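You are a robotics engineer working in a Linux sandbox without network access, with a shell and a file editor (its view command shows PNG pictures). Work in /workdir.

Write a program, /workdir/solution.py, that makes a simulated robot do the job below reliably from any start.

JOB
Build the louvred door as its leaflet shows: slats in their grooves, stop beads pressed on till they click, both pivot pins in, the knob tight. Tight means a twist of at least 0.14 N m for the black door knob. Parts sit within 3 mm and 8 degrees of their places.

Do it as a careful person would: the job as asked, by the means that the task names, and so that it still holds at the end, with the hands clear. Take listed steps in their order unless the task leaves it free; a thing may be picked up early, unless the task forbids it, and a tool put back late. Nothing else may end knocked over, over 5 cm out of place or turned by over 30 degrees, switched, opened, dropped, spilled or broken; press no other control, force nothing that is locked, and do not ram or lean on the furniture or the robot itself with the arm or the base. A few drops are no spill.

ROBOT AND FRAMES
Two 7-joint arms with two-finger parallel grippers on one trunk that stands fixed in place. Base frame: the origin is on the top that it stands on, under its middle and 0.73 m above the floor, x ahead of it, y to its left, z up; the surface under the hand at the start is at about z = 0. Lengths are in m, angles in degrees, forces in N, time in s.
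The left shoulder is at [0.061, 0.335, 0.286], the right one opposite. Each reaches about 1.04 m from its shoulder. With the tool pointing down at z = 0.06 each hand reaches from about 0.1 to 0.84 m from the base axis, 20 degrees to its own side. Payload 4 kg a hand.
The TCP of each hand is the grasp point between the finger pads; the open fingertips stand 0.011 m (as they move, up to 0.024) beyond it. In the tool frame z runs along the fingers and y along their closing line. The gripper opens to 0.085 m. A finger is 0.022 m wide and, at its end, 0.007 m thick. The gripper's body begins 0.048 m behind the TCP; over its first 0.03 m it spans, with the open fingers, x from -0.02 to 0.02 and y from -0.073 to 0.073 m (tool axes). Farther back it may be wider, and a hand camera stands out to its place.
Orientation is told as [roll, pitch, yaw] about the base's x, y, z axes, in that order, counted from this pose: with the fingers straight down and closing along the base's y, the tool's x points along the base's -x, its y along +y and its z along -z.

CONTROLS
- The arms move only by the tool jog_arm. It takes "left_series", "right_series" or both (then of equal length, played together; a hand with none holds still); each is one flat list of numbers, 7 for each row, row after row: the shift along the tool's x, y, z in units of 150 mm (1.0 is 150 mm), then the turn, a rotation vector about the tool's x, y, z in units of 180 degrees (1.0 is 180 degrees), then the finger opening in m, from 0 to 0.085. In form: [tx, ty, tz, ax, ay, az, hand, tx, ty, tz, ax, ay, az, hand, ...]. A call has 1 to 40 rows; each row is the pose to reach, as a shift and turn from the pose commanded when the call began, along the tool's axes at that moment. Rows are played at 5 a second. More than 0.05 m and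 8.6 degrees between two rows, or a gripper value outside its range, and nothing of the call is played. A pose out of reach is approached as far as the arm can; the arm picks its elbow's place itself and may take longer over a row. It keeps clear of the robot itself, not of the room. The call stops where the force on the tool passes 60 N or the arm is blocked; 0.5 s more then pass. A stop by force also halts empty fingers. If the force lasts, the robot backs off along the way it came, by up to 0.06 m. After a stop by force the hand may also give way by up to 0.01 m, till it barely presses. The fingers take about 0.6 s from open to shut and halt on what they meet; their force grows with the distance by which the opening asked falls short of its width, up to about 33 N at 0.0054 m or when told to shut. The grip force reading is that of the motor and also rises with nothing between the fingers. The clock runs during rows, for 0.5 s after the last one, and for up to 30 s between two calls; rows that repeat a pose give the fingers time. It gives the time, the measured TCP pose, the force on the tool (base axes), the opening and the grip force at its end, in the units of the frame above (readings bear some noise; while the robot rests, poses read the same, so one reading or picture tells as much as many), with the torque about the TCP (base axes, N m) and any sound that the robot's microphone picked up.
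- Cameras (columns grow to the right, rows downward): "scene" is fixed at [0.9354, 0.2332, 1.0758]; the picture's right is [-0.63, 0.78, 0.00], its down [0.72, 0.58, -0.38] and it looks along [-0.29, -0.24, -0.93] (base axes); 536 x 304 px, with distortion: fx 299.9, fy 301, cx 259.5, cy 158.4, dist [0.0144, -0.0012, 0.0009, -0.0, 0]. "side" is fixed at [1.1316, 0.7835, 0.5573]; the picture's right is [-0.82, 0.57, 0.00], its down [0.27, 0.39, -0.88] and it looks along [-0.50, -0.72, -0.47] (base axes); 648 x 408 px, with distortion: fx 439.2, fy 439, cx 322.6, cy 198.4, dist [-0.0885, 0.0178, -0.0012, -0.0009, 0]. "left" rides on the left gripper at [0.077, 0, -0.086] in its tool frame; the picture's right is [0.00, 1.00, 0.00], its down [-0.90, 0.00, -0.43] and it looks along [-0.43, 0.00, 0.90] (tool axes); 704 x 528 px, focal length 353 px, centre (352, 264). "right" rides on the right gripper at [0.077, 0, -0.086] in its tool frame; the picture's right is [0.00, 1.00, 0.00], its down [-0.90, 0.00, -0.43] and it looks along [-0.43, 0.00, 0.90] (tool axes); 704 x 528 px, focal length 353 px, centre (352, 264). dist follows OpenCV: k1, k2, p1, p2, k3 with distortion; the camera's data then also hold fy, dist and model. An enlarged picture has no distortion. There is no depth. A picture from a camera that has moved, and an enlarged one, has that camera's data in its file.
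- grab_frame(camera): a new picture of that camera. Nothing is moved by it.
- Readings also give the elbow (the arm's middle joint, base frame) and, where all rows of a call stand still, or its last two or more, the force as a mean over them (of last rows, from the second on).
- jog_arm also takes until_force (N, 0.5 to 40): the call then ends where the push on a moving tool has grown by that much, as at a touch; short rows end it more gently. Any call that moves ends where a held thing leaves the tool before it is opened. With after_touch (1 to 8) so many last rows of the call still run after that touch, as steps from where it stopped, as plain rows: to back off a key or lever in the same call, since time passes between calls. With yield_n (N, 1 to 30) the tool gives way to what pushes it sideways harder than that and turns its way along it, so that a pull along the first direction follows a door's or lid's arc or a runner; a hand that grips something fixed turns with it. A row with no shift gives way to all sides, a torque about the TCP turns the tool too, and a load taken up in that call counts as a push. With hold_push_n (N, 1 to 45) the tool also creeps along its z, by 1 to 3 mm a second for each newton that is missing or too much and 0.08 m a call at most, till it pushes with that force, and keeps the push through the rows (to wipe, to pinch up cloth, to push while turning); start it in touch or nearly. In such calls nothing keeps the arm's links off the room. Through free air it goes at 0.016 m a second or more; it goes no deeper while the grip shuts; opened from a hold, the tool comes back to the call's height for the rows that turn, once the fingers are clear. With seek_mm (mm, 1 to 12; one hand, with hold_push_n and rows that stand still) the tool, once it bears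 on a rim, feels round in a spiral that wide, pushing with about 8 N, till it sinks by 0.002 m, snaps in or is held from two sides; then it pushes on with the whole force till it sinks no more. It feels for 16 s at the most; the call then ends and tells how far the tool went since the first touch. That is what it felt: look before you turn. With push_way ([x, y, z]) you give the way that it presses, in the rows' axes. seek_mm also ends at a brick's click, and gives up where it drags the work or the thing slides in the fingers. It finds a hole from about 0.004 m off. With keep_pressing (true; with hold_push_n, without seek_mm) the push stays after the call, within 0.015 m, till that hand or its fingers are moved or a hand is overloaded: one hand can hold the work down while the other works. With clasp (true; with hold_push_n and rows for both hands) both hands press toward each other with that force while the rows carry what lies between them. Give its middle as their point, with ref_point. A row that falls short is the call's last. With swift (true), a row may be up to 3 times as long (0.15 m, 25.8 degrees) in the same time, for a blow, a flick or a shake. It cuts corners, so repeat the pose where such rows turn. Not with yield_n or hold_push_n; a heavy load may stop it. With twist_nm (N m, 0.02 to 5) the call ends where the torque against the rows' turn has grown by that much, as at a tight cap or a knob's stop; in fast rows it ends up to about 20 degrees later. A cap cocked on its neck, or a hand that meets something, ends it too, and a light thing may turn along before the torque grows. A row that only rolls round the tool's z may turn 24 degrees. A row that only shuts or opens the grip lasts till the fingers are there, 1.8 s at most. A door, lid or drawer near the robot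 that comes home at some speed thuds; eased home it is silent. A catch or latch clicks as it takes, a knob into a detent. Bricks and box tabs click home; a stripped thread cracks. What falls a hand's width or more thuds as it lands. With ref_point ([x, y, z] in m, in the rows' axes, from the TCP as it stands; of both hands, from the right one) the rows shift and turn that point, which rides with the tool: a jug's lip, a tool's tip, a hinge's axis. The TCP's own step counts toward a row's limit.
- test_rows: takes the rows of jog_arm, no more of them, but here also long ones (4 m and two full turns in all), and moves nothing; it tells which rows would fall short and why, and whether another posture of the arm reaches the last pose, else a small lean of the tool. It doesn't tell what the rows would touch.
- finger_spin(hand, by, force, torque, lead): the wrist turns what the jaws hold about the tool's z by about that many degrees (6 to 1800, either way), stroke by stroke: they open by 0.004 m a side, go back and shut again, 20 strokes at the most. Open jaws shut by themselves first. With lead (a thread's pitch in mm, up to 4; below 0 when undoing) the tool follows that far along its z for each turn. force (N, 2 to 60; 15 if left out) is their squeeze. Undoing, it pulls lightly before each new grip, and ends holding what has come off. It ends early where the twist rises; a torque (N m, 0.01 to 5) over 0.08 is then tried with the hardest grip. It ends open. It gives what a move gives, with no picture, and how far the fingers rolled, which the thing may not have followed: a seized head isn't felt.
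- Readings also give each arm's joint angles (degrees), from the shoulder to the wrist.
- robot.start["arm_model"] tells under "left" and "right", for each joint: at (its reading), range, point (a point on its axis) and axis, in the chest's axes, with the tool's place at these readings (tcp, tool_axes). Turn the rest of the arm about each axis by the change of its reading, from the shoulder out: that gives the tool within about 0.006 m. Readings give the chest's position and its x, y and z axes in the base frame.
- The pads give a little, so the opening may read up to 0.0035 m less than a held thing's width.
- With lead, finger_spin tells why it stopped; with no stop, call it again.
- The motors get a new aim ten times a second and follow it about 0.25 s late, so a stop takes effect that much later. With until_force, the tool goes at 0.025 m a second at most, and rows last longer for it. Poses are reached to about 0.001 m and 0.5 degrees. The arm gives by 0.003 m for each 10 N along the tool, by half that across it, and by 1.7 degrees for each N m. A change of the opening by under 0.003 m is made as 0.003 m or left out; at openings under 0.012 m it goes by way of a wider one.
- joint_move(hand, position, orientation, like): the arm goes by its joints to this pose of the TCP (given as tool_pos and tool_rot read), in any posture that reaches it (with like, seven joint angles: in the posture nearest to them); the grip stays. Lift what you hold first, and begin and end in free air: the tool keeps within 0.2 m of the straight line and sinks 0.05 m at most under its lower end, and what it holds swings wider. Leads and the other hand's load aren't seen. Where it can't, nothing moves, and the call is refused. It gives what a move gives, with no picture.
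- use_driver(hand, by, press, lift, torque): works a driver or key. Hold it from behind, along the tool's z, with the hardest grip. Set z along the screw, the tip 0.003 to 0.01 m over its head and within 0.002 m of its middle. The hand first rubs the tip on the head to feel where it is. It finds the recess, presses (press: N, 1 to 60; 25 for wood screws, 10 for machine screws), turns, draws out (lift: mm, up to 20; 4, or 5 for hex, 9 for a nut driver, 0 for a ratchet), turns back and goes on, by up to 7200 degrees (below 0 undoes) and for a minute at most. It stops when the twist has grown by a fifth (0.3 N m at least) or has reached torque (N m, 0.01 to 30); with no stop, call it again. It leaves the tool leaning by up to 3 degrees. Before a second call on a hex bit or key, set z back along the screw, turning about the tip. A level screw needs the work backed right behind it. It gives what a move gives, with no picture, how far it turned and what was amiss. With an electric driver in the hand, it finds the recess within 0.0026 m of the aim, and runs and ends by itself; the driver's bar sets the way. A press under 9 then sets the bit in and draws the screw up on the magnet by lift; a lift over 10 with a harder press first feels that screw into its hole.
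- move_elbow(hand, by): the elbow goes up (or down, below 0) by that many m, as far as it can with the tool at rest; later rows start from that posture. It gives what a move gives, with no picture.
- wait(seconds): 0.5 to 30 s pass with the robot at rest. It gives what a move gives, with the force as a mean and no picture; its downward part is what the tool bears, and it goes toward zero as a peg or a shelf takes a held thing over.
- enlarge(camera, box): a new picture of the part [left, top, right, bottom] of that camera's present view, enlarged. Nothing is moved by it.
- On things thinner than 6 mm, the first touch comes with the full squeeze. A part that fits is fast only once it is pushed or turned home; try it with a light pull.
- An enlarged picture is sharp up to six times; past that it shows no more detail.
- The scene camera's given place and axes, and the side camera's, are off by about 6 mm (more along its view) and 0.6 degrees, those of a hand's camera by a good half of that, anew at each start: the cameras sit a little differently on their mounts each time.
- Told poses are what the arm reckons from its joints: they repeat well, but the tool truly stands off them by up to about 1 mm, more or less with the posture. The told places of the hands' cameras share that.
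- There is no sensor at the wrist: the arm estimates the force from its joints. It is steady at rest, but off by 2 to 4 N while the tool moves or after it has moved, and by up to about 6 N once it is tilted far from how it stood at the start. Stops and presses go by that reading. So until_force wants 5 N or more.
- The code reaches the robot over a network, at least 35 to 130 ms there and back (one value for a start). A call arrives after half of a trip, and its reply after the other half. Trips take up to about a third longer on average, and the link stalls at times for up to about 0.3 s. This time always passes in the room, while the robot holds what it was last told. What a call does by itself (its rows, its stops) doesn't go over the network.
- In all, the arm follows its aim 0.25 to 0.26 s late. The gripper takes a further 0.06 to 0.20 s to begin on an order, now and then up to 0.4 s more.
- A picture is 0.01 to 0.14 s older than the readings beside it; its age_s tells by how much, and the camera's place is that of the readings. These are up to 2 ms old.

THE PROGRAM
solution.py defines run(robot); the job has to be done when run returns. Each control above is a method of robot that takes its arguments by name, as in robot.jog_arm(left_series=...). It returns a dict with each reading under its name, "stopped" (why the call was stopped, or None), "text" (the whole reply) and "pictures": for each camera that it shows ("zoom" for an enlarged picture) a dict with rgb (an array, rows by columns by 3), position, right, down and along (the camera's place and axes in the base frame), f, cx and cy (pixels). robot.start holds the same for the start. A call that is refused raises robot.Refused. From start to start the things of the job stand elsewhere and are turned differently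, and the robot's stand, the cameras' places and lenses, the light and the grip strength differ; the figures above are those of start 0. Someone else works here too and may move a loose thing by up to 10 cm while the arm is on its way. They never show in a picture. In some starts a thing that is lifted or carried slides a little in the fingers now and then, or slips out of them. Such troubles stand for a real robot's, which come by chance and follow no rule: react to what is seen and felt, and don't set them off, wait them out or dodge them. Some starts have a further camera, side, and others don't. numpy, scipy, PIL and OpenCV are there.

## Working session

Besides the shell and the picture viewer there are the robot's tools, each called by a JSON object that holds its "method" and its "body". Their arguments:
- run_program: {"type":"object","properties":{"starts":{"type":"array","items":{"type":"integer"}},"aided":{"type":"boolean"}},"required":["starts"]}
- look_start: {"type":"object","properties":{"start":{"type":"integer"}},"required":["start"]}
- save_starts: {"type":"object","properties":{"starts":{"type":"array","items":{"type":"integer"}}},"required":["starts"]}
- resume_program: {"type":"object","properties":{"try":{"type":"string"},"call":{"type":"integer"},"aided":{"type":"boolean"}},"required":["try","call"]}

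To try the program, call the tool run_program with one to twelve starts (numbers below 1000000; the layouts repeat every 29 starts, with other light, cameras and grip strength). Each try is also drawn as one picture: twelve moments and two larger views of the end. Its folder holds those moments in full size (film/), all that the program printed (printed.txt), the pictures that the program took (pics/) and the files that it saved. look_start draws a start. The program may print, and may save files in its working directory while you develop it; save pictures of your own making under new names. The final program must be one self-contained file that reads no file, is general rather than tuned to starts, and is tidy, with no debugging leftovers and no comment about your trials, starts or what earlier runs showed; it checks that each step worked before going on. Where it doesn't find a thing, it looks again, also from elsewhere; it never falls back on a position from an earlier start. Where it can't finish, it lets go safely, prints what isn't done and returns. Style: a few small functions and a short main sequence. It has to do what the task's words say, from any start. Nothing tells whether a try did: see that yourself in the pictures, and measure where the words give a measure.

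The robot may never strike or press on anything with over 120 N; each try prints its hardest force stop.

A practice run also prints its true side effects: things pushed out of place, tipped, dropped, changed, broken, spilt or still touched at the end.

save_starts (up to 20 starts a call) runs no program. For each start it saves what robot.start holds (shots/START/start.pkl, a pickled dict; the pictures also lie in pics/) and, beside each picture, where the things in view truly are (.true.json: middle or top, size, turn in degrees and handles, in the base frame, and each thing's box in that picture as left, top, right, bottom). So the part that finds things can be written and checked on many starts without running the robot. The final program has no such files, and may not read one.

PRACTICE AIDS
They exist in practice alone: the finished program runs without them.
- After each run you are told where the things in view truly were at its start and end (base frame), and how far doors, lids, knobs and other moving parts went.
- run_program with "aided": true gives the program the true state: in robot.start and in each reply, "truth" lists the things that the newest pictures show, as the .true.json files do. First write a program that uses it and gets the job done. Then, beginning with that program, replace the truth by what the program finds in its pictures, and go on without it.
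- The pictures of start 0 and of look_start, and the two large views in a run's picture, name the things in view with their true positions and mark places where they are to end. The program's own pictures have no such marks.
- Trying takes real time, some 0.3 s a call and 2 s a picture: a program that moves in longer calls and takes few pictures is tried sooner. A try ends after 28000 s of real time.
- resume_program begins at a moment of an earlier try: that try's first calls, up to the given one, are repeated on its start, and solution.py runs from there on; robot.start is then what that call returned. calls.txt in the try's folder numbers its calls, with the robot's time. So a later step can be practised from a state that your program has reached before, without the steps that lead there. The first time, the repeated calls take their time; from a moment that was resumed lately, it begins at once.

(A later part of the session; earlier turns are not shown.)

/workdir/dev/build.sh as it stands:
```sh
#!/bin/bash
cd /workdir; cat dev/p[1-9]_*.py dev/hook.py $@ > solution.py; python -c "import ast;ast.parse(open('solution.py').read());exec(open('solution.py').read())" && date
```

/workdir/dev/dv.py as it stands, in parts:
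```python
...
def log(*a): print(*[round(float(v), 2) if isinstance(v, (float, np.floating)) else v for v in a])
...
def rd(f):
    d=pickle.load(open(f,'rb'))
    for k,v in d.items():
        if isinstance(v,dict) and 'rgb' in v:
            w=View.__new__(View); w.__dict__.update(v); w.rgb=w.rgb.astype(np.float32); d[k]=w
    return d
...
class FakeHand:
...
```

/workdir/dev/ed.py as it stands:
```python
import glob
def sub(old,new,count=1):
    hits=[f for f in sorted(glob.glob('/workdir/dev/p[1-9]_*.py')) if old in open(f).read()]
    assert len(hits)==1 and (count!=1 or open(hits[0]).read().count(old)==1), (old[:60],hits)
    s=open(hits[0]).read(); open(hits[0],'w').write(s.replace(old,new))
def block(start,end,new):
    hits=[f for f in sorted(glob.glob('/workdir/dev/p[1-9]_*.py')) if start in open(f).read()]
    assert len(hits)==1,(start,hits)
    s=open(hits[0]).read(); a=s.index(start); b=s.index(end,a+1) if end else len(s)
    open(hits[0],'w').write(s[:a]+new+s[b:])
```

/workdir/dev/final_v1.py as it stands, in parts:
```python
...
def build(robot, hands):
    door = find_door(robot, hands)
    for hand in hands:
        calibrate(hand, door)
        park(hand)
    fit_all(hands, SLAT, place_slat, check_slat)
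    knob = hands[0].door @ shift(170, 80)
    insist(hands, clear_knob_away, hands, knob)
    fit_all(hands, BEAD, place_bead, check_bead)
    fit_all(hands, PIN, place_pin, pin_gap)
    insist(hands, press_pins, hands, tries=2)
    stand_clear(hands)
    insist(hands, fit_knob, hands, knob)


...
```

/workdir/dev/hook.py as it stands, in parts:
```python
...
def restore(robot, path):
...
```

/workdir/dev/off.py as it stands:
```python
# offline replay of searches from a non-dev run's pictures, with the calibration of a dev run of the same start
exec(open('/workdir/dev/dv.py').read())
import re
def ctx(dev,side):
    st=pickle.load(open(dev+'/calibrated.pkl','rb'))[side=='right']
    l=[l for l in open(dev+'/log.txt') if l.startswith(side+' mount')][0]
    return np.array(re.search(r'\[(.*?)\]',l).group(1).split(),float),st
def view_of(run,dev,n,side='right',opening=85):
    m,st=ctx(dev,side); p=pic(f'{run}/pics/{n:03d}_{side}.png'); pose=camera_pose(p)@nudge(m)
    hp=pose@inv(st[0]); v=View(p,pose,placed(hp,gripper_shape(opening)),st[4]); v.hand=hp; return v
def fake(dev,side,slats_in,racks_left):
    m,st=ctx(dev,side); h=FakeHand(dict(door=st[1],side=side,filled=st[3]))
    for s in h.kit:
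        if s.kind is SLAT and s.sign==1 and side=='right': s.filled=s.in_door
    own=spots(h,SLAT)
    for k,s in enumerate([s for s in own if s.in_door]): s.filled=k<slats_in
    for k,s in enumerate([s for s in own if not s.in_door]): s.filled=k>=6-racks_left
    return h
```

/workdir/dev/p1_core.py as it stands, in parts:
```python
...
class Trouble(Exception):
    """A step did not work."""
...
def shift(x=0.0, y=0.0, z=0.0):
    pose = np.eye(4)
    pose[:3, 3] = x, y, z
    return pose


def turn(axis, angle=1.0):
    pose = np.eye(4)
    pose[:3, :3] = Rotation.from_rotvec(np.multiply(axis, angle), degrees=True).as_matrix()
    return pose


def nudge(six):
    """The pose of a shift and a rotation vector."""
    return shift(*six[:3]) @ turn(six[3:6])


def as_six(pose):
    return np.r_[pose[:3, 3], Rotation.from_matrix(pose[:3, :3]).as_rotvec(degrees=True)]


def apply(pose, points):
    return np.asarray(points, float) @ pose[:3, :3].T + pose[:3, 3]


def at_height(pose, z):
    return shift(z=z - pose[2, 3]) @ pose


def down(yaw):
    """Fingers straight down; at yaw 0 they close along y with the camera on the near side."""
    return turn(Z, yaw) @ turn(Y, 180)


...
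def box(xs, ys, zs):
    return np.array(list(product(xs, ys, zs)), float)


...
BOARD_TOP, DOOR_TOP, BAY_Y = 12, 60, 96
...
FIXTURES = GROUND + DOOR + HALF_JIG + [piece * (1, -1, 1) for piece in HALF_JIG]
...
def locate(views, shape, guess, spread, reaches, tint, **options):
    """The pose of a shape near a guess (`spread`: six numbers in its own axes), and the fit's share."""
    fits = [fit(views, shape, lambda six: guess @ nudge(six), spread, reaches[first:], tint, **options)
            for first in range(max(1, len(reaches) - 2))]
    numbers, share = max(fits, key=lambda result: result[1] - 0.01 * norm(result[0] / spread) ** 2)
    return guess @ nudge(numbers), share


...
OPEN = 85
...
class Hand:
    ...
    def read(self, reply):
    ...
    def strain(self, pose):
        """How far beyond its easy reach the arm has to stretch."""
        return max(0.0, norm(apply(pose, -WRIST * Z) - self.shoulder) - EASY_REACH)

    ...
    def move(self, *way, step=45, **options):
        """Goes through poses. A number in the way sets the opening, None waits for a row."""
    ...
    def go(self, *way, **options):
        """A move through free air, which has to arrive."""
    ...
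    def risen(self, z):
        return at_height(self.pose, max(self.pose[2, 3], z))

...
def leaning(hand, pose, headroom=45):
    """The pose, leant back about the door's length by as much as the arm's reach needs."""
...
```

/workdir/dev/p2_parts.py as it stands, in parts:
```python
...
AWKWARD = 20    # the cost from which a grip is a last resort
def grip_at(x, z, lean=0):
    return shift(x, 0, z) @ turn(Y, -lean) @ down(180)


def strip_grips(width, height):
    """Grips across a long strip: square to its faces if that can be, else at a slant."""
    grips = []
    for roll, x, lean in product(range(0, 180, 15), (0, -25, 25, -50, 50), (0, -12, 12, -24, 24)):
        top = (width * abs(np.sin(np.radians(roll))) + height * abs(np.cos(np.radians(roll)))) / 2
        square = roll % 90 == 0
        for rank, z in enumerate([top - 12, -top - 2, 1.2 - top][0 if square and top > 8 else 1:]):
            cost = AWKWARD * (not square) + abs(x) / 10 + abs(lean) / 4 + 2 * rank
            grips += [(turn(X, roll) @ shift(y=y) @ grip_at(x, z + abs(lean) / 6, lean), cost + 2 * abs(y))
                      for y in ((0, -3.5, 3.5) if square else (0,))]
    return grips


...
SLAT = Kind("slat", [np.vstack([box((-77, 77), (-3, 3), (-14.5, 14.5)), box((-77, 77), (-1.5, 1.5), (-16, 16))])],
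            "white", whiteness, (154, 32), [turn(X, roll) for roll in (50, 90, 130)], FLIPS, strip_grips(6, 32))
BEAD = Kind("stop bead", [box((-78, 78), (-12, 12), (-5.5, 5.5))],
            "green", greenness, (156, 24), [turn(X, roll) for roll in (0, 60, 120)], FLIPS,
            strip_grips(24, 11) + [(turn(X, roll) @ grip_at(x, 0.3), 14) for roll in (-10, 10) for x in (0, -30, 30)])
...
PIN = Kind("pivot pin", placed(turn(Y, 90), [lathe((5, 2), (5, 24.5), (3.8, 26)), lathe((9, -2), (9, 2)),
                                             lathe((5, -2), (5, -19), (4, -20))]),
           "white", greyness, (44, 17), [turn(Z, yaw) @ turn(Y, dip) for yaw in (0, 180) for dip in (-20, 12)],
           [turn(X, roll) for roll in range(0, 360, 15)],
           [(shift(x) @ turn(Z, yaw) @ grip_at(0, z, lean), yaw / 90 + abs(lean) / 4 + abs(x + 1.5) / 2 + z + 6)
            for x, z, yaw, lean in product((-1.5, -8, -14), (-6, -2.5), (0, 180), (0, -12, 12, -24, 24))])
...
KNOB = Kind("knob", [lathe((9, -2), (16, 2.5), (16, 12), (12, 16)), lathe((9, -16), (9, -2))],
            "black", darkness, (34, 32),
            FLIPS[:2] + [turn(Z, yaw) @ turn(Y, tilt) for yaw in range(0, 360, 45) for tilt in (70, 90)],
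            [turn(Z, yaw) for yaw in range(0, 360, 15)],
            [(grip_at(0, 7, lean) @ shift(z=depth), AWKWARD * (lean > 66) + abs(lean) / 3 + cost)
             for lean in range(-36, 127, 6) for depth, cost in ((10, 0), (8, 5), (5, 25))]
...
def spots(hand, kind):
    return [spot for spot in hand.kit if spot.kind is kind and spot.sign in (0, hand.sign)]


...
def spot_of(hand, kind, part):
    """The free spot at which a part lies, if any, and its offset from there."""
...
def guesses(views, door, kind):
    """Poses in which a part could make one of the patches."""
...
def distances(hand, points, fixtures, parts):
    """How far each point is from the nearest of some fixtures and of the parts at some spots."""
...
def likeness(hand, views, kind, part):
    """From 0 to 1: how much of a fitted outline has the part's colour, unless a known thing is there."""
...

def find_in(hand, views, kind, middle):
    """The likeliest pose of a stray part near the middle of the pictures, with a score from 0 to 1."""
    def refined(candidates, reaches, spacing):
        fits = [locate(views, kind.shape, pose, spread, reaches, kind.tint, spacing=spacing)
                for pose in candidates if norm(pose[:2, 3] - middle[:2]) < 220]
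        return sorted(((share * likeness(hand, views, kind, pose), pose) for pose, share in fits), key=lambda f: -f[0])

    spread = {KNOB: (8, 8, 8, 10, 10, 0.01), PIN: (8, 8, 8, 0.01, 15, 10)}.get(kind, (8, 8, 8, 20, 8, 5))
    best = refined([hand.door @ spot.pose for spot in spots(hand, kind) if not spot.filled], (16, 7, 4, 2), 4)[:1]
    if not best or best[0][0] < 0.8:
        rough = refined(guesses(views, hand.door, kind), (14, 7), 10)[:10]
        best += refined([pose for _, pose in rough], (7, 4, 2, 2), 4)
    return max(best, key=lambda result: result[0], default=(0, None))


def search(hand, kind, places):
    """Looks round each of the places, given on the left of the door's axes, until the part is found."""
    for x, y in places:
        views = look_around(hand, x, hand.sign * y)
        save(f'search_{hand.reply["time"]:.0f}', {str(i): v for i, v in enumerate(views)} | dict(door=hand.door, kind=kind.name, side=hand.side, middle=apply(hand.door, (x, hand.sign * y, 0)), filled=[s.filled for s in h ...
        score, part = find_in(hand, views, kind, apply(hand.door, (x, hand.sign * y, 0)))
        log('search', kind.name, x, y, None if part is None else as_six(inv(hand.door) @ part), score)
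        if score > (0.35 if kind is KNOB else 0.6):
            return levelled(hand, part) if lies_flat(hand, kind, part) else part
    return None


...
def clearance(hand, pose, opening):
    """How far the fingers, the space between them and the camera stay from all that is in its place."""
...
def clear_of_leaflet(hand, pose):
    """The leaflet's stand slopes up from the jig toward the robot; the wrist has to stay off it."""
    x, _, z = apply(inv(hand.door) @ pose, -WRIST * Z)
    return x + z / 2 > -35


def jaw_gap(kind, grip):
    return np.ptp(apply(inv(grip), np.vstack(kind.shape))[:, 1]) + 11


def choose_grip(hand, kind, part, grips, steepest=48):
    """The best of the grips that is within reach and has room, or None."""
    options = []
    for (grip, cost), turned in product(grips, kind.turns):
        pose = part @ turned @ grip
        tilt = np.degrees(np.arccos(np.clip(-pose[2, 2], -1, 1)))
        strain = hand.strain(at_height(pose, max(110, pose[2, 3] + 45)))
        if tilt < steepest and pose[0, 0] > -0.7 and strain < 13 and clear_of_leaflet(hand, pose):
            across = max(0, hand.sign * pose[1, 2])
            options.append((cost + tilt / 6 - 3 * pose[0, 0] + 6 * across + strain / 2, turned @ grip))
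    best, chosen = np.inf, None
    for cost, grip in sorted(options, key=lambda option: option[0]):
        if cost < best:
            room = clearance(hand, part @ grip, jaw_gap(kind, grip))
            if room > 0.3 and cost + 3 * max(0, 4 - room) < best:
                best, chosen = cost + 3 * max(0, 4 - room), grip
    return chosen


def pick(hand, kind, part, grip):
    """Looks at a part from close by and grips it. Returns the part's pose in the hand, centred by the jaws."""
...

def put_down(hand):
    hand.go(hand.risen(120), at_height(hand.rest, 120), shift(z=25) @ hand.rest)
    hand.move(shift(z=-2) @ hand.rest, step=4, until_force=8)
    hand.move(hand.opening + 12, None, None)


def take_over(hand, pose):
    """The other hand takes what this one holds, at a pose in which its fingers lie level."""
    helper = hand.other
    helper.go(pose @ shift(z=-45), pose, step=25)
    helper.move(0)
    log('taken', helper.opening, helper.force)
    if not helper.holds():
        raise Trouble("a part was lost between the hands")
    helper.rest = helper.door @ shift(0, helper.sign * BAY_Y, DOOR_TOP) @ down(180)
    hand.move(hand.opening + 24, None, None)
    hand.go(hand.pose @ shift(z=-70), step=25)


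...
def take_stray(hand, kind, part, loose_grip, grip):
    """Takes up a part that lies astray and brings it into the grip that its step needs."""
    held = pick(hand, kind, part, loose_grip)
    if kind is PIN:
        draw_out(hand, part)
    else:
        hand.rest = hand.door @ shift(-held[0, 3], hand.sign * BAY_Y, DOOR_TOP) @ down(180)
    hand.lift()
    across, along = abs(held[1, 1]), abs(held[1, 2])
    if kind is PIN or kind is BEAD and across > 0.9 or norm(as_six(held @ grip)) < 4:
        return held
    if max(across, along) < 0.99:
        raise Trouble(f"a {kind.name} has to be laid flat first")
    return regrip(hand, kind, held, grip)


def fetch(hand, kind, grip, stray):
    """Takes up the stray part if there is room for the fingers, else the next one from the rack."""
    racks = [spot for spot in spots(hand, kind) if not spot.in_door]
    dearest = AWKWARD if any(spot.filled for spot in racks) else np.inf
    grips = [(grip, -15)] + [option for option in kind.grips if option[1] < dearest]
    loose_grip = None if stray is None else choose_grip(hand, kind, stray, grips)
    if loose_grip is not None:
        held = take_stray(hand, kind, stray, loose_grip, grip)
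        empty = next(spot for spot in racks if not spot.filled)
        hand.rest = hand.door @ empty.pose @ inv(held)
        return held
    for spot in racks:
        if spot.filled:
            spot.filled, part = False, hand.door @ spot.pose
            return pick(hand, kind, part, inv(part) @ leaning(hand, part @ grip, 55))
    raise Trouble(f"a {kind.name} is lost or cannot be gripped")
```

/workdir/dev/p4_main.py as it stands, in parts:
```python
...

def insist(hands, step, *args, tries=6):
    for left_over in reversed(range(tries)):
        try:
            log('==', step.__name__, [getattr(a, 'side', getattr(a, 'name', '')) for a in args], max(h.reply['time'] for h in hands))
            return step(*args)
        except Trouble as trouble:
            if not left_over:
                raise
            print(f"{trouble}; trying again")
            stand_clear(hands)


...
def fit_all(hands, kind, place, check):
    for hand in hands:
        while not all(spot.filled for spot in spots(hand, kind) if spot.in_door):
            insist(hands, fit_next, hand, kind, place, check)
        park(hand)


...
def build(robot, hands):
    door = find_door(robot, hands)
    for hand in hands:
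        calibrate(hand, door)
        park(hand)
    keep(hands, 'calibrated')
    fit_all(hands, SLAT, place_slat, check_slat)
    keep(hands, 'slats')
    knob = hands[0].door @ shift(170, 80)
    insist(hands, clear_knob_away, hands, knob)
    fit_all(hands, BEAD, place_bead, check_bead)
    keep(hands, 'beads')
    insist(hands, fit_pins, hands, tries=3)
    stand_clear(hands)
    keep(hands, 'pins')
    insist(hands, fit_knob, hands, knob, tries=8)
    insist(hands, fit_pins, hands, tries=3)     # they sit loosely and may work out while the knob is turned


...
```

View /workdir/m.png

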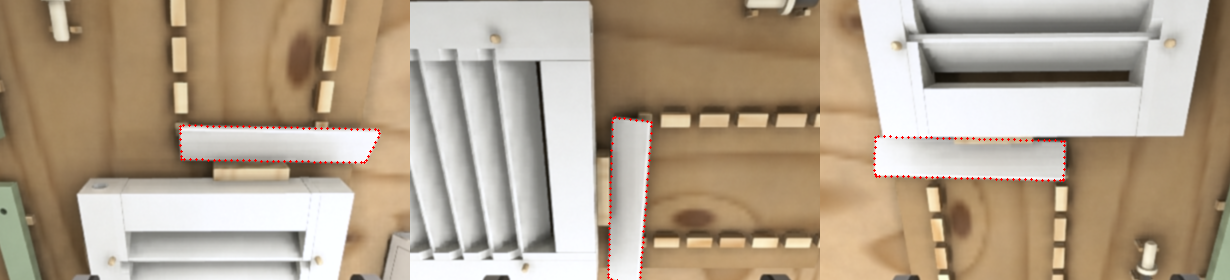

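```bash
cd /workdir; mkdir -p dev/v2; cp dev/p[1-4]_*.py dev/v2/; python - <<'E'
exec(open('dev/ed.py').read())
sub('''def strip_grips(width, height):
    """Grips across a long strip: square to its faces if that can be, else at a slant."""
    grips = []
    for roll, x, lean in product(range(0, 180, 15), (0, -25, 25, -50, 50), (0, -12, 12, -24, 24)):''',
'''def strip_grips(width, height, *ends):
    """Grips across a long strip: square to its faces if that can be, else at a slant."""
    grips = []
    for roll, x, lean in product(range(0, 180, 15), (0, -25, 25, -50, 50, *ends), (0, -12, 12, -24, 24)):''')
sub("abs(lean) / 4 + 2 * rank\n","abs(lean) / 4 + 2 * rank + 8 * (top - z < 5)\n")
sub("FLIPS, strip_grips(6, 32))","FLIPS, strip_grips(6, 32, -68, 68))")
sub('''def find_in(hand''','''def prior(hand, kind, part):
    """Favours a part that stands in its rack, and doubts a slat on the door, where many edges look alike."""
    spot, _ = spot_of(hand, kind, part)
    if spot is not None:
        return 1.0 if spot.in_door else 1.25
    return 0.8 if kind is SLAT and part[2, 3] > 52 else 1.0


def find_in(hand''')
block('def find_in(hand','def search(','''def find_in(hand, views, kind, middle):
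    """The likeliest pose of a stray part near the middle of the pictures, with a score of about 0 to 1."""
    def refined(candidates, reaches, spacing):
        fits = [locate(views, kind.shape, pose, spread, reaches, kind.tint, spacing=spacing)
                for pose in candidates if norm(pose[:2, 3] - middle[:2]) < 220]
        scored = [(share * likeness(hand, views, kind, pose) * prior(hand, kind, pose), pose) for pose, share in fits]
        return sorted(scored, key=lambda result: -result[0])

    spread = {KNOB: (8, 8, 8, 10, 10, 0.01), PIN: (8, 8, 8, 0.01, 15, 10)}.get(kind, (8, 8, 8, 20, 8, 5))
    best = refined([hand.door @ spot.pose for spot in spots(hand, kind) if not spot.filled], (16, 7, 4, 2), 4)[:1]
    if not best or best[0][0] < 0.8:
        rough = refined(guesses(views, hand.door, kind), (14, 7), 10)[:10]
        fine = refined([pose for _, pose in rough], (7, 4, 2, 2), 4)
        slides = (-42, -28, -14, 14, 28, 42) if kind is SLAT else ()
        best += fine + refined([pose @ shift(x) for _, pose in fine[:3] for x in slides], (7, 4, 2, 2), 4)
    return max(best, key=lambda result: result[0], default=(0, None))


''')
sub('''    else:
        hand.rest = hand.door @ shift(-held[0, 3], hand.sign * BAY_Y, DOOR_TOP) @ down(180)
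''','''    else:
        hand.rest = landing(hand, held[0, 3])
''')
sub("helper.rest = helper.door @ shift(0, helper.sign * BAY_Y, DOOR_TOP) @ down(180)","helper.rest = landing(helper, 0)")
sub('''def put_down(hand):''','''def landing(hand, overhang):
    """The hand's pose for laying a part down: on the rack's combs if they are free, else on the door."""
    free = not any([spot.filled for spot in spots(hand, SLAT) if not spot.in_door][:4])
    x, y, z = (-30, 285, 22) if free else (0, BAY_Y, DOOR_TOP)
    return hand.door @ shift(x - overhang, hand.sign * y, z) @ down(180)


def put_down(hand):''')
sub('''def fetch(hand''','''def pushes(hand, kind, part):
    """Straight ways for the shut fingertips that slide a part over the jig to where it can be gripped."""
    low, high = np.vstack(kind.shape).min(0), np.vstack(kind.shape).max(0)
    body = apply(part, low + (high - low) * box(np.linspace(0, 1, 24), (0.1, 0.5, 0.9), (0.1, 0.5, 0.9)))
    filled = [spot for spot in hand.kit if spot.filled]
    yaws = np.degrees(np.arctan2(part[1, 0], part[0, 0])) + np.arange(0, 360, 90)
    for length, yaw in product((30, 55, 80), yaws):
        way = turn(Z, yaw)[:3, 0]
        goal = shift(*length * way) @ part
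        x, y, _ = (inv(hand.door) @ goal)[:3, 3]
        gaps = [distances(hand, body + gone * way, FIXTURES, filled).min() for gone in np.linspace(0, length, 9)]
        if not (-85 < x < 200 and abs(y) < 400) or min(gaps) < min(gaps[0], 0) - 1:
            continue
        if choose_grip(hand, kind, goal, kind.grips) is None:
            continue
        behind = part[:3, 3] - (((part[:3, 3] - body) @ way).max() + 16) * way - 1.5 * Z
        for lean, spin in product((0, 20), sorted(yaws, key=lambda spin: -down(spin)[0, 0])[:3]):
            path = [shift(*behind + gone * way) @ turn(Y, -lean) @ down(spin) for gone in np.linspace(0, length + 6, 6)]
            if all(clearance(hand, pose, 0) > 0.3 and hand.strain(at_height(pose, 110)) < 13 for pose in path):
                yield path[0], path[-1]


def push_clear(hand, kind, part):
    for start, end in pushes(hand, kind, part):
        log('push', as_six(inv(hand.door) @ start), as_six(inv(hand.door) @ end))
        hand.go(hand.risen(110), 0, at_height(start, 110), shift(z=20) @ start)
        hand.move(start, end, None, step=5, until_force=8)
        hand.go(shift(*(start - end)[:3, 3] / 10) @ hand.pose, hand.risen(110))
        raise Trouble(f"a {kind.name} had to be pushed clear")


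def fetch(hand''')
sub('''    raise Trouble(f"a {kind.name} is lost or cannot''','''    if stray is not None:
        push_clear(hand, kind, stray)
    raise Trouble(f"a {kind.name} is lost or cannot''')
sub("def insist(hands, step, *args, tries=6):","def insist(hands, step, *args, tries=8):")
sub("insist(hands, fit_knob, hands, knob, tries=8)","insist(hands, fit_knob, hands, knob)")
E
cat > dev/t34.py <<'E'
exec(open('/workdir/dev/off.py').read())
run,dev='runs/037_start159','runs/038_start159'
h=fake(dev,'right',5,0); p=h.door@nudge([-50.99,-234.38,20.37,65.89,-1.43,-1.25])
def show(p,name):
    t=time.time(); g=choose_grip(h,SLAT,p,SLAT.grips)
    print(name,'grip',None if g is None else (as_six(g).round(),as_six(inv(h.door)@p@g@inv(down(180))).round()),round(time.time()-t))
    if g is None:
        w=next(pushes(h,SLAT,p),None); print('   push',None if w is None else [as_six(inv(h.door)@q@inv(down(180))).round() for q in w],round(time.time()-t))
show(p,'159')
show(h.door@nudge([-30,-236,21,66,0,0]),'gap tilted')
show(h.door@nudge([-30,-232,28,30,0,0]),'gap steep')
show(h.door@nudge([-30,-230,26,-30,0,0]),'gap steep2')
show(h.door@nudge([-30,-228,43,-50,0,0]),'on block')
show(h.door@nudge([-30,-230,28,0,0,0]),'gap upright')
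show(h.door@nudge([0.3,-76.02,62.43,86.55,4.32,4.78]),'on door')
show(h.door@nudge([-30,-300,25,90,0,0]),'combs')
show(h.door@nudge([-30,-438,3,90,0,0]),'table')
show(h.door@nudge([-30,-445,3,90,0,0]),'table')
show(h.door@nudge([0,-70,15,90,0,0]),'in bay')
E
python dev/t34.py
cat > dev/t35.py <<'E'
import os; os.environ['OMP_NUM_THREADS']=os.environ['OPENBLAS_NUM_THREADS']='1'
exec(open('/workdir/dev/off.py').read())
from multiprocessing import Pool
cv2.setNumThreads(1)
old={}; exec(''.join(open(f).read() for f in sorted(glob.glob('/workdir/dev/v2/p*.py'))),old)
def one(f):
    d=rd(f)
    if d['kind']!='slat': return None
    h=FakeHand(d); vs=[d[k] for k in '012']
    sc,p=find_in(h,vs,SLAT,d['middle'])
    h2=FakeHand(d); h2.kit=old['lay_out_kit']()
    for sp,fl in zip(h2.kit,d['filled']): sp.filled=fl
    so,po=old['find_in'](h2,vs,old['SLAT'],d['middle'])
    f6=lambda p: None if p is None else as_six(inv(h.door)@p).round().astype(int).tolist()
    same=p is not None and po is not None and norm(p[:3,3]-po[:3,3])<3
    return f[5:-4],same and (sc>.6)==(so>.6),round(so,2),f6(po),round(sc,2),f6(p)
fs=sorted(glob.glob('runs/02[5-9]_*/search_*.pkl')+glob.glob('runs/03[68]_*/search_*.pkl'))
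with Pool(os.cpu_count()) as P: R=[r for r in P.map(one,fs,1) if r]
print(len(R),'searches; same',sum(r[1] for r in R))
for r in R:
    if not r[1] or (r[5] and r[5][2]>52): print(*r)
E
nproc; timeout 560 python dev/t35.py
```

```text
159 grip None 4
   push None 17
gap tilted grip None 4
   push None 21
gap steep grip (array([ -25.,    0.,    4., -180.,    0.,    0.]), array([ -55., -234.,   31.,   30.,   -0.,    0.])) 0
gap steep2 grip None 5
   push None 21
on block grip (array([-68.,  -0.,   4., -90.,   9.,  -9.]), array([ -98., -225.,   45.,   40.,  -12.,   -4.])) 4
gap upright grip (array([ -25.,   -4.,    4., -180.,    0.,    0.]), array([ -55., -234.,   32.,   -0.,   -0.,    0.])) 0
on door grip (array([ 0., -2.,  0., 90., -0.,  0.]), array([  0., -76.,  61.,  -3.,  -0.,   6.])) 1
combs grip (array([ 0., -5.,  0., 90., -0.,  0.]), array([ -30., -300.,   20.,   -0.,    0.,    0.])) 0
table grip None 4
   push None 5
table grip None 4
   push None 5
in bay grip None 4
   push None 30
2
80 searches; same 79
025_start0/search_446 False 0.99 [-30, -310, 32, 95, 0, 1] 0.82 [-33, -286, 32, -1, 0, 0]
```

```bash
cd /workdir; cat > dev/t36.py <<'E'
exec(open('/workdir/dev/off.py').read())
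run,dev='runs/037_start159','runs/038_start159'
h=fake(dev,'right',5,0); p=h.door@nudge([-50.99,-234.38,20.37,65.89,-1.43,-1.25])
def top(p):
    R=[]
    for (g,c),t in product(SLAT.grips,SLAT.turns):
        pose=p@t@g; tilt=np.degrees(np.arccos(-pose[2,2]))
        if tilt<48 and pose[0,0]>-.7 and clear_of_leaflet(h,pose): R.append((clearance(h,pose,jaw_gap(SLAT,t@g)),c,as_six(inv(h.door)@pose@inv(down(180))).round(),jaw_gap(SLAT,t@g)))
    for r in sorted(R,key=lambda r:-r[0])[:4]: print('  ',round(r[0],1),round(r[1]),r[2],round(r[3]))
top(p); print(); top(shift(-30)@p); print(); top(shift(0,-30)@p)
low, high = SLAT.shape[0].min(0), SLAT.shape[0].max(0)
body = apply(p, low + (high - low) * box(np.linspace(0, 1, 24), (0.1, 0.5, 0.9), (0.1, 0.5, 0.9)))
for w in (X,-X,-Y): print([round(distances(h,body+s*w,FIXTURES,[]).min(),1) for s in range(0,81,10)])
E
python dev/t36.py
```

```text
   -0.6 32 [-119. -233.   16.   -9.  -12.   -1.] 43
   -1.7 32 [-119. -232.   12.    6.  -13.   -2.] 40
   -1.9 27 [-119. -235.   21.  -24.  -12.    1.] 43
   -2.6 29 [-119. -233.   14.   -9.   -0.   -2.] 43

   9.3 29 [-149. -233.   14.   -9.   -0.   -2.] 43
   9.2 32 [-149. -233.   16.   -9.   12.   -3.] 43
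   7.5 29 [-149. -231.   10.    6.   -1.   -2.] 40
   7.4 24 [-149. -236.   20.  -24.   -0.   -2.] 43

   -0.6 32 [-119. -263.   16.   -9.  -12.   -1.] 43
   -1.7 32 [-119. -262.   12.    6.  -13.   -2.] 40
   -1.9 27 [-119. -265.   21.  -24.  -12.    1.] 43
   -2.6 29 [-119. -263.   14.   -9.   -0.   -2.] 43
[np.float64(0.4), np.float64(0.3), np.float64(0.3), np.float64(0.3), np.float64(0.3), np.float64(0.3), np.float64(0.3), np.float64(0.3), np.float64(0.2)]
[np.float64(0.4), np.float64(0.5), np.float64(0.6), np.float64(0.6), np.float64(0.7), np.float64(0.8), np.float64(0.9), np.float64(1.0), np.float64(1.0)]
[np.float64(0.4), np.float64(-3.2), np.float64(-3.7), np.float64(-3.7), np.float64(-3.7), np.float64(-3.7), np.float64(-3.8), np.float64(-3.8), np.float64(-3.8)]
```

```bash
cd /workdir; python - <<'E'
exec(open('dev/ed.py').read())
block('def pushes(hand','def push_clear','''def finger_way(hand, body, way, length, yaws):
    """From where to where the shut fingertips can push these points along a direction, or None."""
    across, middle = np.cross(Z, way), body.mean(0)
    behind = middle - (((middle - body) @ way).max() + 16) * way
    spins = sorted(yaws, key=lambda spin: -down(spin)[0, 0])[:3]
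    for z, aside, lean, spin in product((-1.5, 2, 5), (0, -4, 4), (0, 20), spins):
        tip = behind + z * Z + aside * across
        if body[np.abs((body - tip) @ across) < 7, 2].max() > tip[2] + 2:
            path = [shift(*tip + gone * way) @ turn(Y, -lean) @ down(spin) for gone in np.linspace(0, length + 6, 6)]
            if all(hand.strain(at_height(pose, 110)) < 13 and clearance(hand, pose, 0) > 0.3 for pose in path):
                return path[0], path[-1]
    return None


def plan_push(hand, kind, part):
    """A push that slides a part along the jig to where it can be gripped, or None."""
    low, high = np.vstack(kind.shape).min(0), np.vstack(kind.shape).max(0)
    body = apply(part, low + (high - low) * box(np.linspace(0, 1, 24), *[np.linspace(0.05, 0.95, 7)] * 2))
    filled = [spot for spot in hand.kit if spot.filled]
    yaws = np.degrees(np.arctan2(part[1, 0], part[0, 0])) + np.arange(0, 360, 90)
    for length, yaw in product((35, 60, 85), yaws):
        way = turn(Z, yaw)[:3, 0]
        goal = shift(*length * way) @ part
        x, y, _ = np.abs((inv(hand.door) @ goal)[:3, 3] - 50 * X)
        gaps = [distances(hand, body + gone * way, FIXTURES, filled).min() for gone in np.linspace(0, length, 9)]
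        if x < (170 if y > 400 else 140) and y < 460 and min(gaps) > min(gaps[0], 0) - 1:
            push = finger_way(hand, body, way, length, yaws)
            if push is not None and choose_grip(hand, kind, goal, loose_grips(kind, goal)) is not None:
                return push
    return None


''')
block('def push_clear','def fetch(','''def push_clear(hand, start, end):
    log('push', as_six(inv(hand.door) @ start), as_six(inv(hand.door) @ end))
    hand.go(hand.risen(110), 0, at_height(start, 110), shift(z=20) @ start)
    hand.move(start, end, None, step=5, until_force=8)
    hand.go(shift(*(start - end)[:3, 3] / 10) @ hand.pose, hand.risen(110))


''')
block('def fetch(hand',None,'''def fetch(hand, kind, grip, stray):
    """Takes up the stray part if there is room for the fingers, else the next one from the rack."""
    racks = [spot for spot in spots(hand, kind) if not spot.in_door]
    stocked = [spot for spot in racks if spot.filled]
    if stray is not None:
        grips = [option for option in loose_grips(kind, stray) if option[1] < AWKWARD or not stocked]
        loose_grip = choose_grip(hand, kind, stray, [(grip, -15)] + grips)
        if loose_grip is not None:
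            held = take_stray(hand, kind, stray, loose_grip, grip)
            empty = next(spot for spot in racks if not spot.filled)
            hand.rest = hand.door @ empty.pose @ inv(held)
            return held
    if stocked:
        stocked[0].filled, part = False, hand.door @ stocked[0].pose
        return pick(hand, kind, part, inv(part) @ leaning(hand, part @ grip, 55))
    push = None if stray is None else plan_push(hand, kind, stray)
    if push is None:
        raise Trouble(f"a {kind.name} is lost or cannot be gripped")
    push_clear(hand, *push)
    raise Trouble(f"a {kind.name} had to be pushed into the open")
''')
sub('''def choose_grip(hand''','''def loose_grips(kind, part):
    """A kind's grips and, for a strip that lies at a slant, those from straight above."""
    if kind not in (SLAT, BEAD):
        return kind.grips
    roll = turn(X, np.degrees(np.arctan2(-part[2, 1], part[2, 2])))
    bottom = apply(inv(roll), kind.shape[0])[:, 2].min()
    return kind.grips + [(roll @ grip_at(x, bottom + z + abs(lean) / 6, lean), AWKWARD + abs(x) / 10 + abs(lean) / 4 + 4 * z)
                         for x, z, lean in product((0, -25, 25, -50, 50, -68, 68), (0, 1.2, 2.4), (0, -12, 12))]


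def choose_grip(hand''')
E
sed -i 's/g=choose_grip(h,SLAT,p,SLAT.grips)/g=choose_grip(h,SLAT,p,loose_grips(SLAT,p))/; s/w=next(pushes(h,SLAT,p),None)/w=plan_push(h,SLAT,p)/' dev/t34.py; python dev/t34.py; sed -n '484,497p' runs/037_start159/calls.txt; sed -n '462,477p' runs/037_start159/calls.txt | tr '\n' ';'; sed -n '333,339p' runs/037_start152/calls.txt| tr '\n' ';';  sed -n '396,405p' runs/037_start152/calls.txt| tr '\n' ';'; sed -n '444,452p' runs/037_start172/calls.txt| tr '\n' ';'
```

```text
159 grip (array([-68.,  -6.,  -3., 114.,   8.,  12.]), array([-119., -232.,   13.,   -0.,  -12.,   -2.])) 4
gap tilted grip None 5
   push [array([  63., -236.,   23.,    0.,    0.,    0.]), array([  22., -236.,   23.,    0.,    0.,    0.])] 11
gap steep grip (array([ -25.,    0.,    4., -180.,    0.,    0.]), array([ -55., -234.,   31.,   30.,   -0.,    0.])) 0
gap steep2 grip None 6
   push [array([  63., -234.,   24.,    0.,    0.,    0.]), array([  22., -234.,   24.,    0.,    0.,    0.])] 12
on block grip (array([-68.,  -0.,   4., -90.,   9.,  -9.]), array([ -98., -225.,   45.,   40.,  -12.,   -4.])) 5
gap upright grip (array([ -25.,   -4.,    4., -180.,    0.,    0.]), array([ -55., -234.,   32.,   -0.,   -0.,    0.])) 0
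on door grip (array([ 0., -2.,  0., 90., -0.,  0.]), array([  0., -76.,  61.,  -3.,  -0.,   6.])) 1
combs grip (array([ 0., -5.,  0., 90., -0.,  0.]), array([ -30., -300.,   20.,   -0.,    0.,    0.])) 0
table grip None 4
   push [array([  63., -438.,    1.,    0.,    0.,    0.]), array([  22., -438.,    1.,    0.,    0.,    0.])] 10
table grip None 4
   push [array([  63., -445.,    1.,    0.,    0.,    0.]), array([  22., -445.,    1.,    0.,    0.,    0.])] 10
in bay grip None 4
   push None 6
484 793.5 s jog_arm
485 793.5 s grab_frame
486 796.9 s jog_arm
487 797.0 s grab_frame
488 798.0 s jog_arm
489 799.5 s jog_arm
490 801.1 s jog_arm
491 802.6 s jog_arm
492 815.0 s jog_arm
493 815.9 s jog_arm
494 817.1 s jog_arm
495 818.1 s jog_arm
496 819.0 s jog_arm
497 821.1 s jog_arm
462 749.1 s jog_arm;463 750.1 s jog_arm;464 753.4 s jog_arm;465 753.5 s grab_frame;466 756.9 s jog_arm;467 756.9 s grab_frame;468 760.3 s jog_arm;469 760.4 s grab_frame;470 761.4 s jog_arm;471 762.9 s jog_arm;472 764.5 s jog_arm;473 766.0 s jog_arm;474 778.8 s jog_arm;475 779.7 s jog_arm;476 780.9 s jog_arm;477 781.8 s jog_arm;333 528.7 s jog_arm;334 530.4 s jog_arm;335 532.0 s jog_arm;336 533.6 s jog_arm;337 537.6 s jog_arm;338 537.7 s grab_frame;339 538.8 s jog_arm;396 644.8 s jog_arm;397 644.9 s grab_frame;398 648.4 s jog_arm;399 648.5 s grab_frame;400 649.6 s jog_arm;401 651.2 s jog_arm;402 652.8 s jog_arm;403 654.5 s jog_arm;404 658.2 s jog_arm;405 658.3 s grab_frame;444 780.1 s grab_frame;445 783.5 s jog_arm;446 783.6 s grab_frame;447 787.0 s jog_arm;448 787.1 s grab_frame;449 788.1 s jog_arm;450 789.7 s jog_arm;451 791.3 s jog_arm;452 792.9 s jog_arm;
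```

```bash
cd /workdir; python - <<'E'
import glob,os
for s,ps in ((152,(335,339,405,418)),(159,(470,476,496)),(172,(447,452))):
    r=f'runs/037_start{s}'
    pics=sorted(int(os.path.basename(f)[:3]) for f in glob.glob(r+'/pics/*.png') if not os.path.basename(f).startswith('000'))
    calls=[int(l.split()[0]) for l in open(r+'/calls.txt') if 'grab_frame' in l]
    print(s,len(pics),len(calls),{p:calls[pics.index(p)] for p in ps})
E
cat > dev/run_r.py <<'E'


def run(robot):
    import sys
    sys.stdout = out = open('log.txt', 'w', buffering=1)
    hands = restore(robot, '/workdir/runs/038_start%d/calibrated.pkl' % START)
    left, right = hands
    for s in spots(left, SLAT): s.filled = s.in_door
    own = spots(right, SLAT)
    for k, s in enumerate([s for s in own if s.in_door]): s.filled = k < FITTED
    for s in own:
        if not s.in_door: s.filled = False
    for h in hands: h.grip = OPEN
    try:
        fit_all([right], SLAT, place_slat, check_slat)
    except Trouble as t:
        print('Not finished', t)
E
echo "START, FITTED = 159, 5" > dev/cfg.py; dev/build.sh dev/run_r.py dev/cfg.py
```

```text
152 103 103 {335: 292, 339: 296, 405: 359, 418: 371}
159 115 115 {470: 422, 476: 427, 496: 446}
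172 142 142 {447: 397, 452: 402}
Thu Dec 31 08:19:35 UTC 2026
```

{"method": "resume_program", "body": {"try": "runs/037_start159", "call": 424}}

```text
start 159: the program ran to its end; ended at 773 s after 57 calls; force stops 0; side effects: none; picture: runs/039_start159/film.png
truly, at the start (base frame, m): white louvre slat middle [0.505, -0.196, 0.028], turned -180.0 degrees; white louvre slat middle [0.505, -0.226, 0.028], turned -180.0 degrees; white louvre slat middle [0.505, -0.256, 0.028], turned -180.0 degrees; white louvre slat middle [0.505, -0.286, 0.028], turned -180.0 degrees; white louvre slat middle [0.505, -0.316, 0.028], turned -180.0 degrees; white louvre slat middle [0.505, -0.346, 0.028], turned -180.0 degrees; white louvre slat middle [0.505, 0.316, 0.028], turned -180.0 degrees; white louvre slat middle [0.505, 0.346, 0.028], turned -180.0 degrees; white louvre slat middle [0.505, 0.376, 0.028], turned -180.0 degrees; white louvre slat middle [0.505, 0.406, 0.028], turned -180.0 degrees; white louvre slat middle [0.505, 0.436, 0.028], turned -180.0 degrees; white louvre slat middle [0.505, 0.466, 0.028], turned -180.0 degrees; pivot pin middle [0.641, -0.274, 0.029], turned 0.0 degrees; pivot pin middle [0.641, 0.394, 0.029], turned 180.0 degrees; green stop bead middle [0.715, -0.26, 0.025], turned 90.0 degrees; green stop bead middle [0.715, -0.065, 0.025], turned 90.0 degrees
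truly, at the end (base frame, m): white louvre slat middle [0.534, 0.024, 0.043], turned -90.0 degrees; white louvre slat middle [0.534, -0.097, 0.043], turned 90.0 degrees; white louvre slat middle [0.534, -0.073, 0.043], turned 90.0 degrees; white louvre slat middle [0.535, -0.049, 0.043], turned 90.0 degrees; white louvre slat middle [0.534, -0.025, 0.043], turned 90.0 degrees; white louvre slat middle [0.534, -0.001, 0.043], turned 90.0 degrees; white louvre slat middle [0.535, 0.095, 0.043], turned 90.0 degrees; white louvre slat middle [0.534, 0.119, 0.043], turned 90.0 degrees; white louvre slat middle [0.534, 0.143, 0.043], turned 90.0 degrees; white louvre slat middle [0.534, 0.167, 0.043], turned 90.0 degrees; white louvre slat middle [0.535, 0.191, 0.043], turned 90.0 degrees; white louvre slat middle [0.534, 0.215, 0.043], turned 90.0 degrees; pivot pin middle [0.641, -0.274, 0.029], turned 0.0 degrees; pivot pin middle [0.641, 0.394, 0.029], turned 180.0 degrees; green stop bead middle [0.715, -0.26, 0.025], turned 90.0 degrees; green stop bead middle [0.715, -0.065, 0.025], turned 90.0 degrees
```

```bash
cd /workdir; cut -c1-150 runs/039_start159/log.txt | grep -v "^swing\|^door\|^elbow\|^park"; echo "START, FITTED = 152, 4" > dev/cfg.py; dev/build.sh dev/run_r.py dev/cfg.py
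```

```text
== fit_next ['right', 'slat', '', ''] 673.9
search slat 0 230 [ -51.27 -234.52   22.13   65.42   -1.59   -1.18] 0.82
pick slat [ 0.14 -0.01 -0.51  0.09 -1.97] 0.9
grip 6.0 [-0.04 -0.64 -1.18  0.02 -0.06 -0.03]
a slat has to be laid flat first; trying again
== fit_next ['right', 'slat', '', ''] 729.9
search slat 0 230 [ -28.06 -285.74   27.35   -0.25   -0.07    0.05] 1.15
pick slat [ 0.22 -0.19  0.22  0.07  0.04] 1.0
grip 6.0 [-0.24 -0.32  0.01  0.01  0.3   0.12]
ends [-0.25  0.  ]
in [-0.5  -0.03  0.61 -0.25  0.05 -0.38] [-1.   2.6 -1.2]
ends [ 0.   -0.25]
home [-1.19  0.43 -2.21  0.07  0.25  0.04] 0.82
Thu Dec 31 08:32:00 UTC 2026
```

{"method": "resume_program", "body": {"try": "runs/037_start152", "call": 293}}

```text
start 152: the program ran to its end; ended at 606 s after 82 calls; force stops 0; side effects: none; picture: runs/040_start152/film.png
truly, at the start (base frame, m): white louvre slat middle [0.505, -0.146, 0.028], turned -180.0 degrees; white louvre slat middle [0.505, -0.176, 0.028], turned -180.0 degrees; white louvre slat middle [0.505, -0.206, 0.028], turned -180.0 degrees; white louvre slat middle [0.505, -0.236, 0.028], turned -180.0 degrees; white louvre slat middle [0.505, -0.266, 0.028], turned -180.0 degrees; white louvre slat middle [0.505, -0.296, 0.028], turned -180.0 degrees; white louvre slat middle [0.505, 0.366, 0.028], turned -180.0 degrees; white louvre slat middle [0.505, 0.396, 0.028], turned -180.0 degrees; white louvre slat middle [0.505, 0.426, 0.028], turned -180.0 degrees; white louvre slat middle [0.505, 0.456, 0.028], turned -180.0 degrees; white louvre slat middle [0.505, 0.486, 0.028], turned -180.0 degrees; white louvre slat middle [0.505, 0.516, 0.028], turned -180.0 degrees; pivot pin middle [0.641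, -0.224, 0.029], turned 0.0 degrees; pivot pin middle [0.641, 0.444, 0.029], turned 180.0 degrees; green stop bead middle [0.715, -0.21, 0.025], turned 90.0 degrees; green stop bead middle [0.715, -0.015, 0.025], turned 90.0 degrees
truly, at the end (base frame, m): white louvre slat middle [0.535, 0.074, 0.043], turned 90.0 degrees; white louvre slat middle [0.534, -0.046, 0.043], turned 90.0 degrees; white louvre slat middle [0.534, 0.05, 0.043], turned 90.0 degrees; white louvre slat middle [0.534, -0.022, 0.043], turned 90.0 degrees; white louvre slat middle [0.534, 0.002, 0.043], turned 90.0 degrees; white louvre slat middle [0.533, 0.026, 0.043], turned 90.0 degrees; white louvre slat middle [0.534, 0.146, 0.043], turned 90.0 degrees; white louvre slat middle [0.535, 0.17, 0.043], turned 90.0 degrees; white louvre slat middle [0.534, 0.194, 0.043], turned 90.0 degrees; white louvre slat middle [0.535, 0.218, 0.043], turned 90.0 degrees; white louvre slat middle [0.535, 0.242, 0.043], turned 90.0 degrees; white louvre slat middle [0.535, 0.266, 0.043], turned 90.0 degrees; pivot pin middle [0.64, -0.223, 0.029], turned 0.0 degrees; pivot pin middle [0.641, 0.445, 0.029], turned 180.0 degrees; green stop bead middle [0.715, -0.209, 0.025], turned 90.0 degrees; green stop bead middle [0.715, -0.014, 0.025], turned 90.0 degrees
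```

```bash
cd /workdir; cut -c1-150 runs/040_start152/log.txt | grep -v "^swing\|^door\|^elbow\|^park\|^ends\|^in \|^home"; echo "START, FITTED = 152, 5" > dev/cfg.py; dev/build.sh dev/run_r.py dev/cfg.py
```

```text
== fit_next ['right', 'slat', '', ''] 465.5
search slat 0 230 [ -36.11 -315.68   28.57    0.08    0.09   -0.04] 1.2
pick slat [ 0.35  0.12  0.57  0.07 -0.23] 1.0
grip 6.1 [-0.47 -0.48  0.27  0.07 -0.3  -0.08]
== fit_next ['right', 'slat', '', ''] 505.6
search slat 0 230 [ -39.46 -249.62   33.55  149.37    0.2    -0.46] 1.0
pick slat [ 0.27  0.52 -0.71  0.06 -0.93] 1.0
grip 6.1 [ 0.08  8.26  1.24 -0.95 -0.06  0.33]
a slat has to be laid flat first; trying again
== fit_next ['right', 'slat', '', ''] 562.7
search slat 0 230 [ -30.51 -284.7    28.68   -0.14    0.05   -0.17] 1.19
pick slat [ 0.14  0.07  0.49 -0.1  -0.17] 1.0
grip 6.1 [0.25 0.23 0.52 0.15 0.1  0.09]
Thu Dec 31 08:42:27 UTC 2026
```

{"method": "resume_program", "body": {"try": "runs/037_start152", "call": 356}}

```text
start 152: the program ran to its end; ended at 708 s after 80 calls; force stops 0; side effects: none; picture: runs/041_start152/film.png
truly, at the start (base frame, m): white louvre slat middle [0.505, -0.146, 0.028], turned -180.0 degrees; white louvre slat middle [0.505, -0.176, 0.028], turned -180.0 degrees; white louvre slat middle [0.505, -0.206, 0.028], turned -180.0 degrees; white louvre slat middle [0.505, -0.236, 0.028], turned -180.0 degrees; white louvre slat middle [0.505, -0.266, 0.028], turned -180.0 degrees; white louvre slat middle [0.505, -0.296, 0.028], turned -180.0 degrees; white louvre slat middle [0.505, 0.366, 0.028], turned -180.0 degrees; white louvre slat middle [0.505, 0.396, 0.028], turned -180.0 degrees; white louvre slat middle [0.505, 0.426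, 0.028], turned -180.0 degrees; white louvre slat middle [0.505, 0.456, 0.028], turned -180.0 degrees; white louvre slat middle [0.505, 0.486, 0.028], turned -180.0 degrees; white louvre slat middle [0.505, 0.516, 0.028], turned -180.0 degrees; pivot pin middle [0.641, -0.224, 0.029], turned 0.0 degrees; pivot pin middle [0.641, 0.444, 0.029], turned 180.0 degrees; green stop bead middle [0.715, -0.21, 0.025], turned 90.0 degrees; green stop bead middle [0.715, -0.015, 0.025], turned 90.0 degrees
truly, at the end (base frame, m): white louvre slat middle [0.534, 0.074, 0.043], turned 90.0 degrees; white louvre slat middle [0.534, -0.046, 0.043], turned 90.0 degrees; white louvre slat middle [0.534, 0.05, 0.043], turned 90.0 degrees; white louvre slat middle [0.533, -0.022, 0.043], turned 90.0 degrees; white louvre slat middle [0.534, 0.002, 0.043], turned 90.0 degrees; white louvre slat middle [0.533, 0.026, 0.043], turned 90.0 degrees; white louvre slat middle [0.534, 0.146, 0.043], turned 90.0 degrees; white louvre slat middle [0.535, 0.17, 0.043], turned 90.0 degrees; white louvre slat middle [0.534, 0.194, 0.043], turned 90.0 degrees; white louvre slat middle [0.535, 0.218, 0.043], turned 90.0 degrees; white louvre slat middle [0.534, 0.242, 0.043], turned 90.0 degrees; white louvre slat middle [0.534, 0.266, 0.043], turned 90.0 degrees; pivot pin middle [0.64, -0.224, 0.029], turned 0.0 degrees; pivot pin middle [0.641, 0.444, 0.029], turned 180.0 degrees; green stop bead middle [0.715, -0.21, 0.025], turned 90.0 degrees; green stop bead middle [0.715, -0.015, 0.025], turned 90.0 degrees
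```

```bash
cd /workdir; cut -c1-150 runs/041_start152/log.txt | grep -v "^swing\|^door\|^elbow\|^park\|^ends\|^in \|^home"; cat > dev/cfg.py <<'E'
START, FITTED = 159, 5
_choose = choose_grip
def choose_grip(hand, kind, part, grips, **kw):
    return None if (inv(hand.door) @ part)[0, 3] > -62 and part[2, 3] < 24 else _choose(hand, kind, part, grips, **kw)
E
dev/build.sh dev/run_r.py dev/cfg.py
```

```text
== fit_next ['right', 'slat', '', ''] 563.5
search slat 0 230 [ -14.82 -155.45   73.89  147.51    0.1    -0.29] 0.44
search slat 0 100 [ -0.68 -76.54  63.69  86.88   4.32   4.62] 0.76
pick slat [-1.84  0.26  0.41 -0.05  1.37] 0.84
grip 32.0 [-0.24  0.29  0.53 -0.22 -0.24 -0.03]
taken 6.5 [-2.5 -2.2  3.2]
regrip [-3.28  0.21 -4.13 -0.36 -1.94  0.05]
pick slat [ 0.09  0.08  0.28  0.09 -0.05] 0.71
grip 6.1 [ 0.34  0.16 -0.35  0.05  0.06  0.03]
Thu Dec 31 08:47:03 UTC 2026
```

{"method": "resume_program", "body": {"try": "runs/037_start159", "call": 424}}

```text
start 159: the program ran to its end; ended at 833 s after 88 calls; force stops 0; side effects: none; picture: runs/042_start159/film.png
truly, at the start (base frame, m): white louvre slat middle [0.505, -0.196, 0.028], turned -180.0 degrees; white louvre slat middle [0.505, -0.226, 0.028], turned -180.0 degrees; white louvre slat middle [0.505, -0.256, 0.028], turned -180.0 degrees; white louvre slat middle [0.505, -0.286, 0.028], turned -180.0 degrees; white louvre slat middle [0.505, -0.316, 0.028], turned -180.0 degrees; white louvre slat middle [0.505, -0.346, 0.028], turned -180.0 degrees; white louvre slat middle [0.505, 0.316, 0.028], turned -180.0 degrees; white louvre slat middle [0.505, 0.346, 0.028], turned -180.0 degrees; white louvre slat middle [0.505, 0.376, 0.028], turned -180.0 degrees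; white louvre slat middle [0.505, 0.406, 0.028], turned -180.0 degrees; white louvre slat middle [0.505, 0.436, 0.028], turned -180.0 degrees; white louvre slat middle [0.505, 0.466, 0.028], turned -180.0 degrees; pivot pin middle [0.641, -0.274, 0.029], turned 0.0 degrees; pivot pin middle [0.641, 0.394, 0.029], turned 180.0 degrees; green stop bead middle [0.715, -0.26, 0.025], turned 90.0 degrees; green stop bead middle [0.715, -0.065, 0.025], turned 90.0 degrees
truly, at the end (base frame, m): white louvre slat middle [0.533, 0.023, 0.043], turned -90.0 degrees; white louvre slat middle [0.534, -0.096, 0.043], turned 90.0 degrees; white louvre slat middle [0.534, -0.073, 0.043], turned 90.0 degrees; white louvre slat middle [0.535, -0.049, 0.043], turned 90.0 degrees; white louvre slat middle [0.534, -0.025, 0.043], turned 90.0 degrees; white louvre slat middle [0.534, -0.001, 0.043], turned 90.0 degrees; white louvre slat middle [0.535, 0.095, 0.043], turned 90.0 degrees; white louvre slat middle [0.534, 0.119, 0.043], turned 90.0 degrees; white louvre slat middle [0.534, 0.144, 0.043], turned 90.0 degrees; white louvre slat middle [0.534, 0.167, 0.043], turned 90.0 degrees; white louvre slat middle [0.535, 0.192, 0.043], turned 90.0 degrees; white louvre slat middle [0.533, 0.215, 0.043], turned 90.0 degrees; pivot pin middle [0.641, -0.274, 0.029], turned 0.0 degrees; pivot pin middle [0.641, 0.394, 0.029], turned 180.0 degrees; green stop bead middle [0.715, -0.26, 0.025], turned 90.0 degrees; green stop bead middle [0.715, -0.065, 0.025], turned 90.0 degrees
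```

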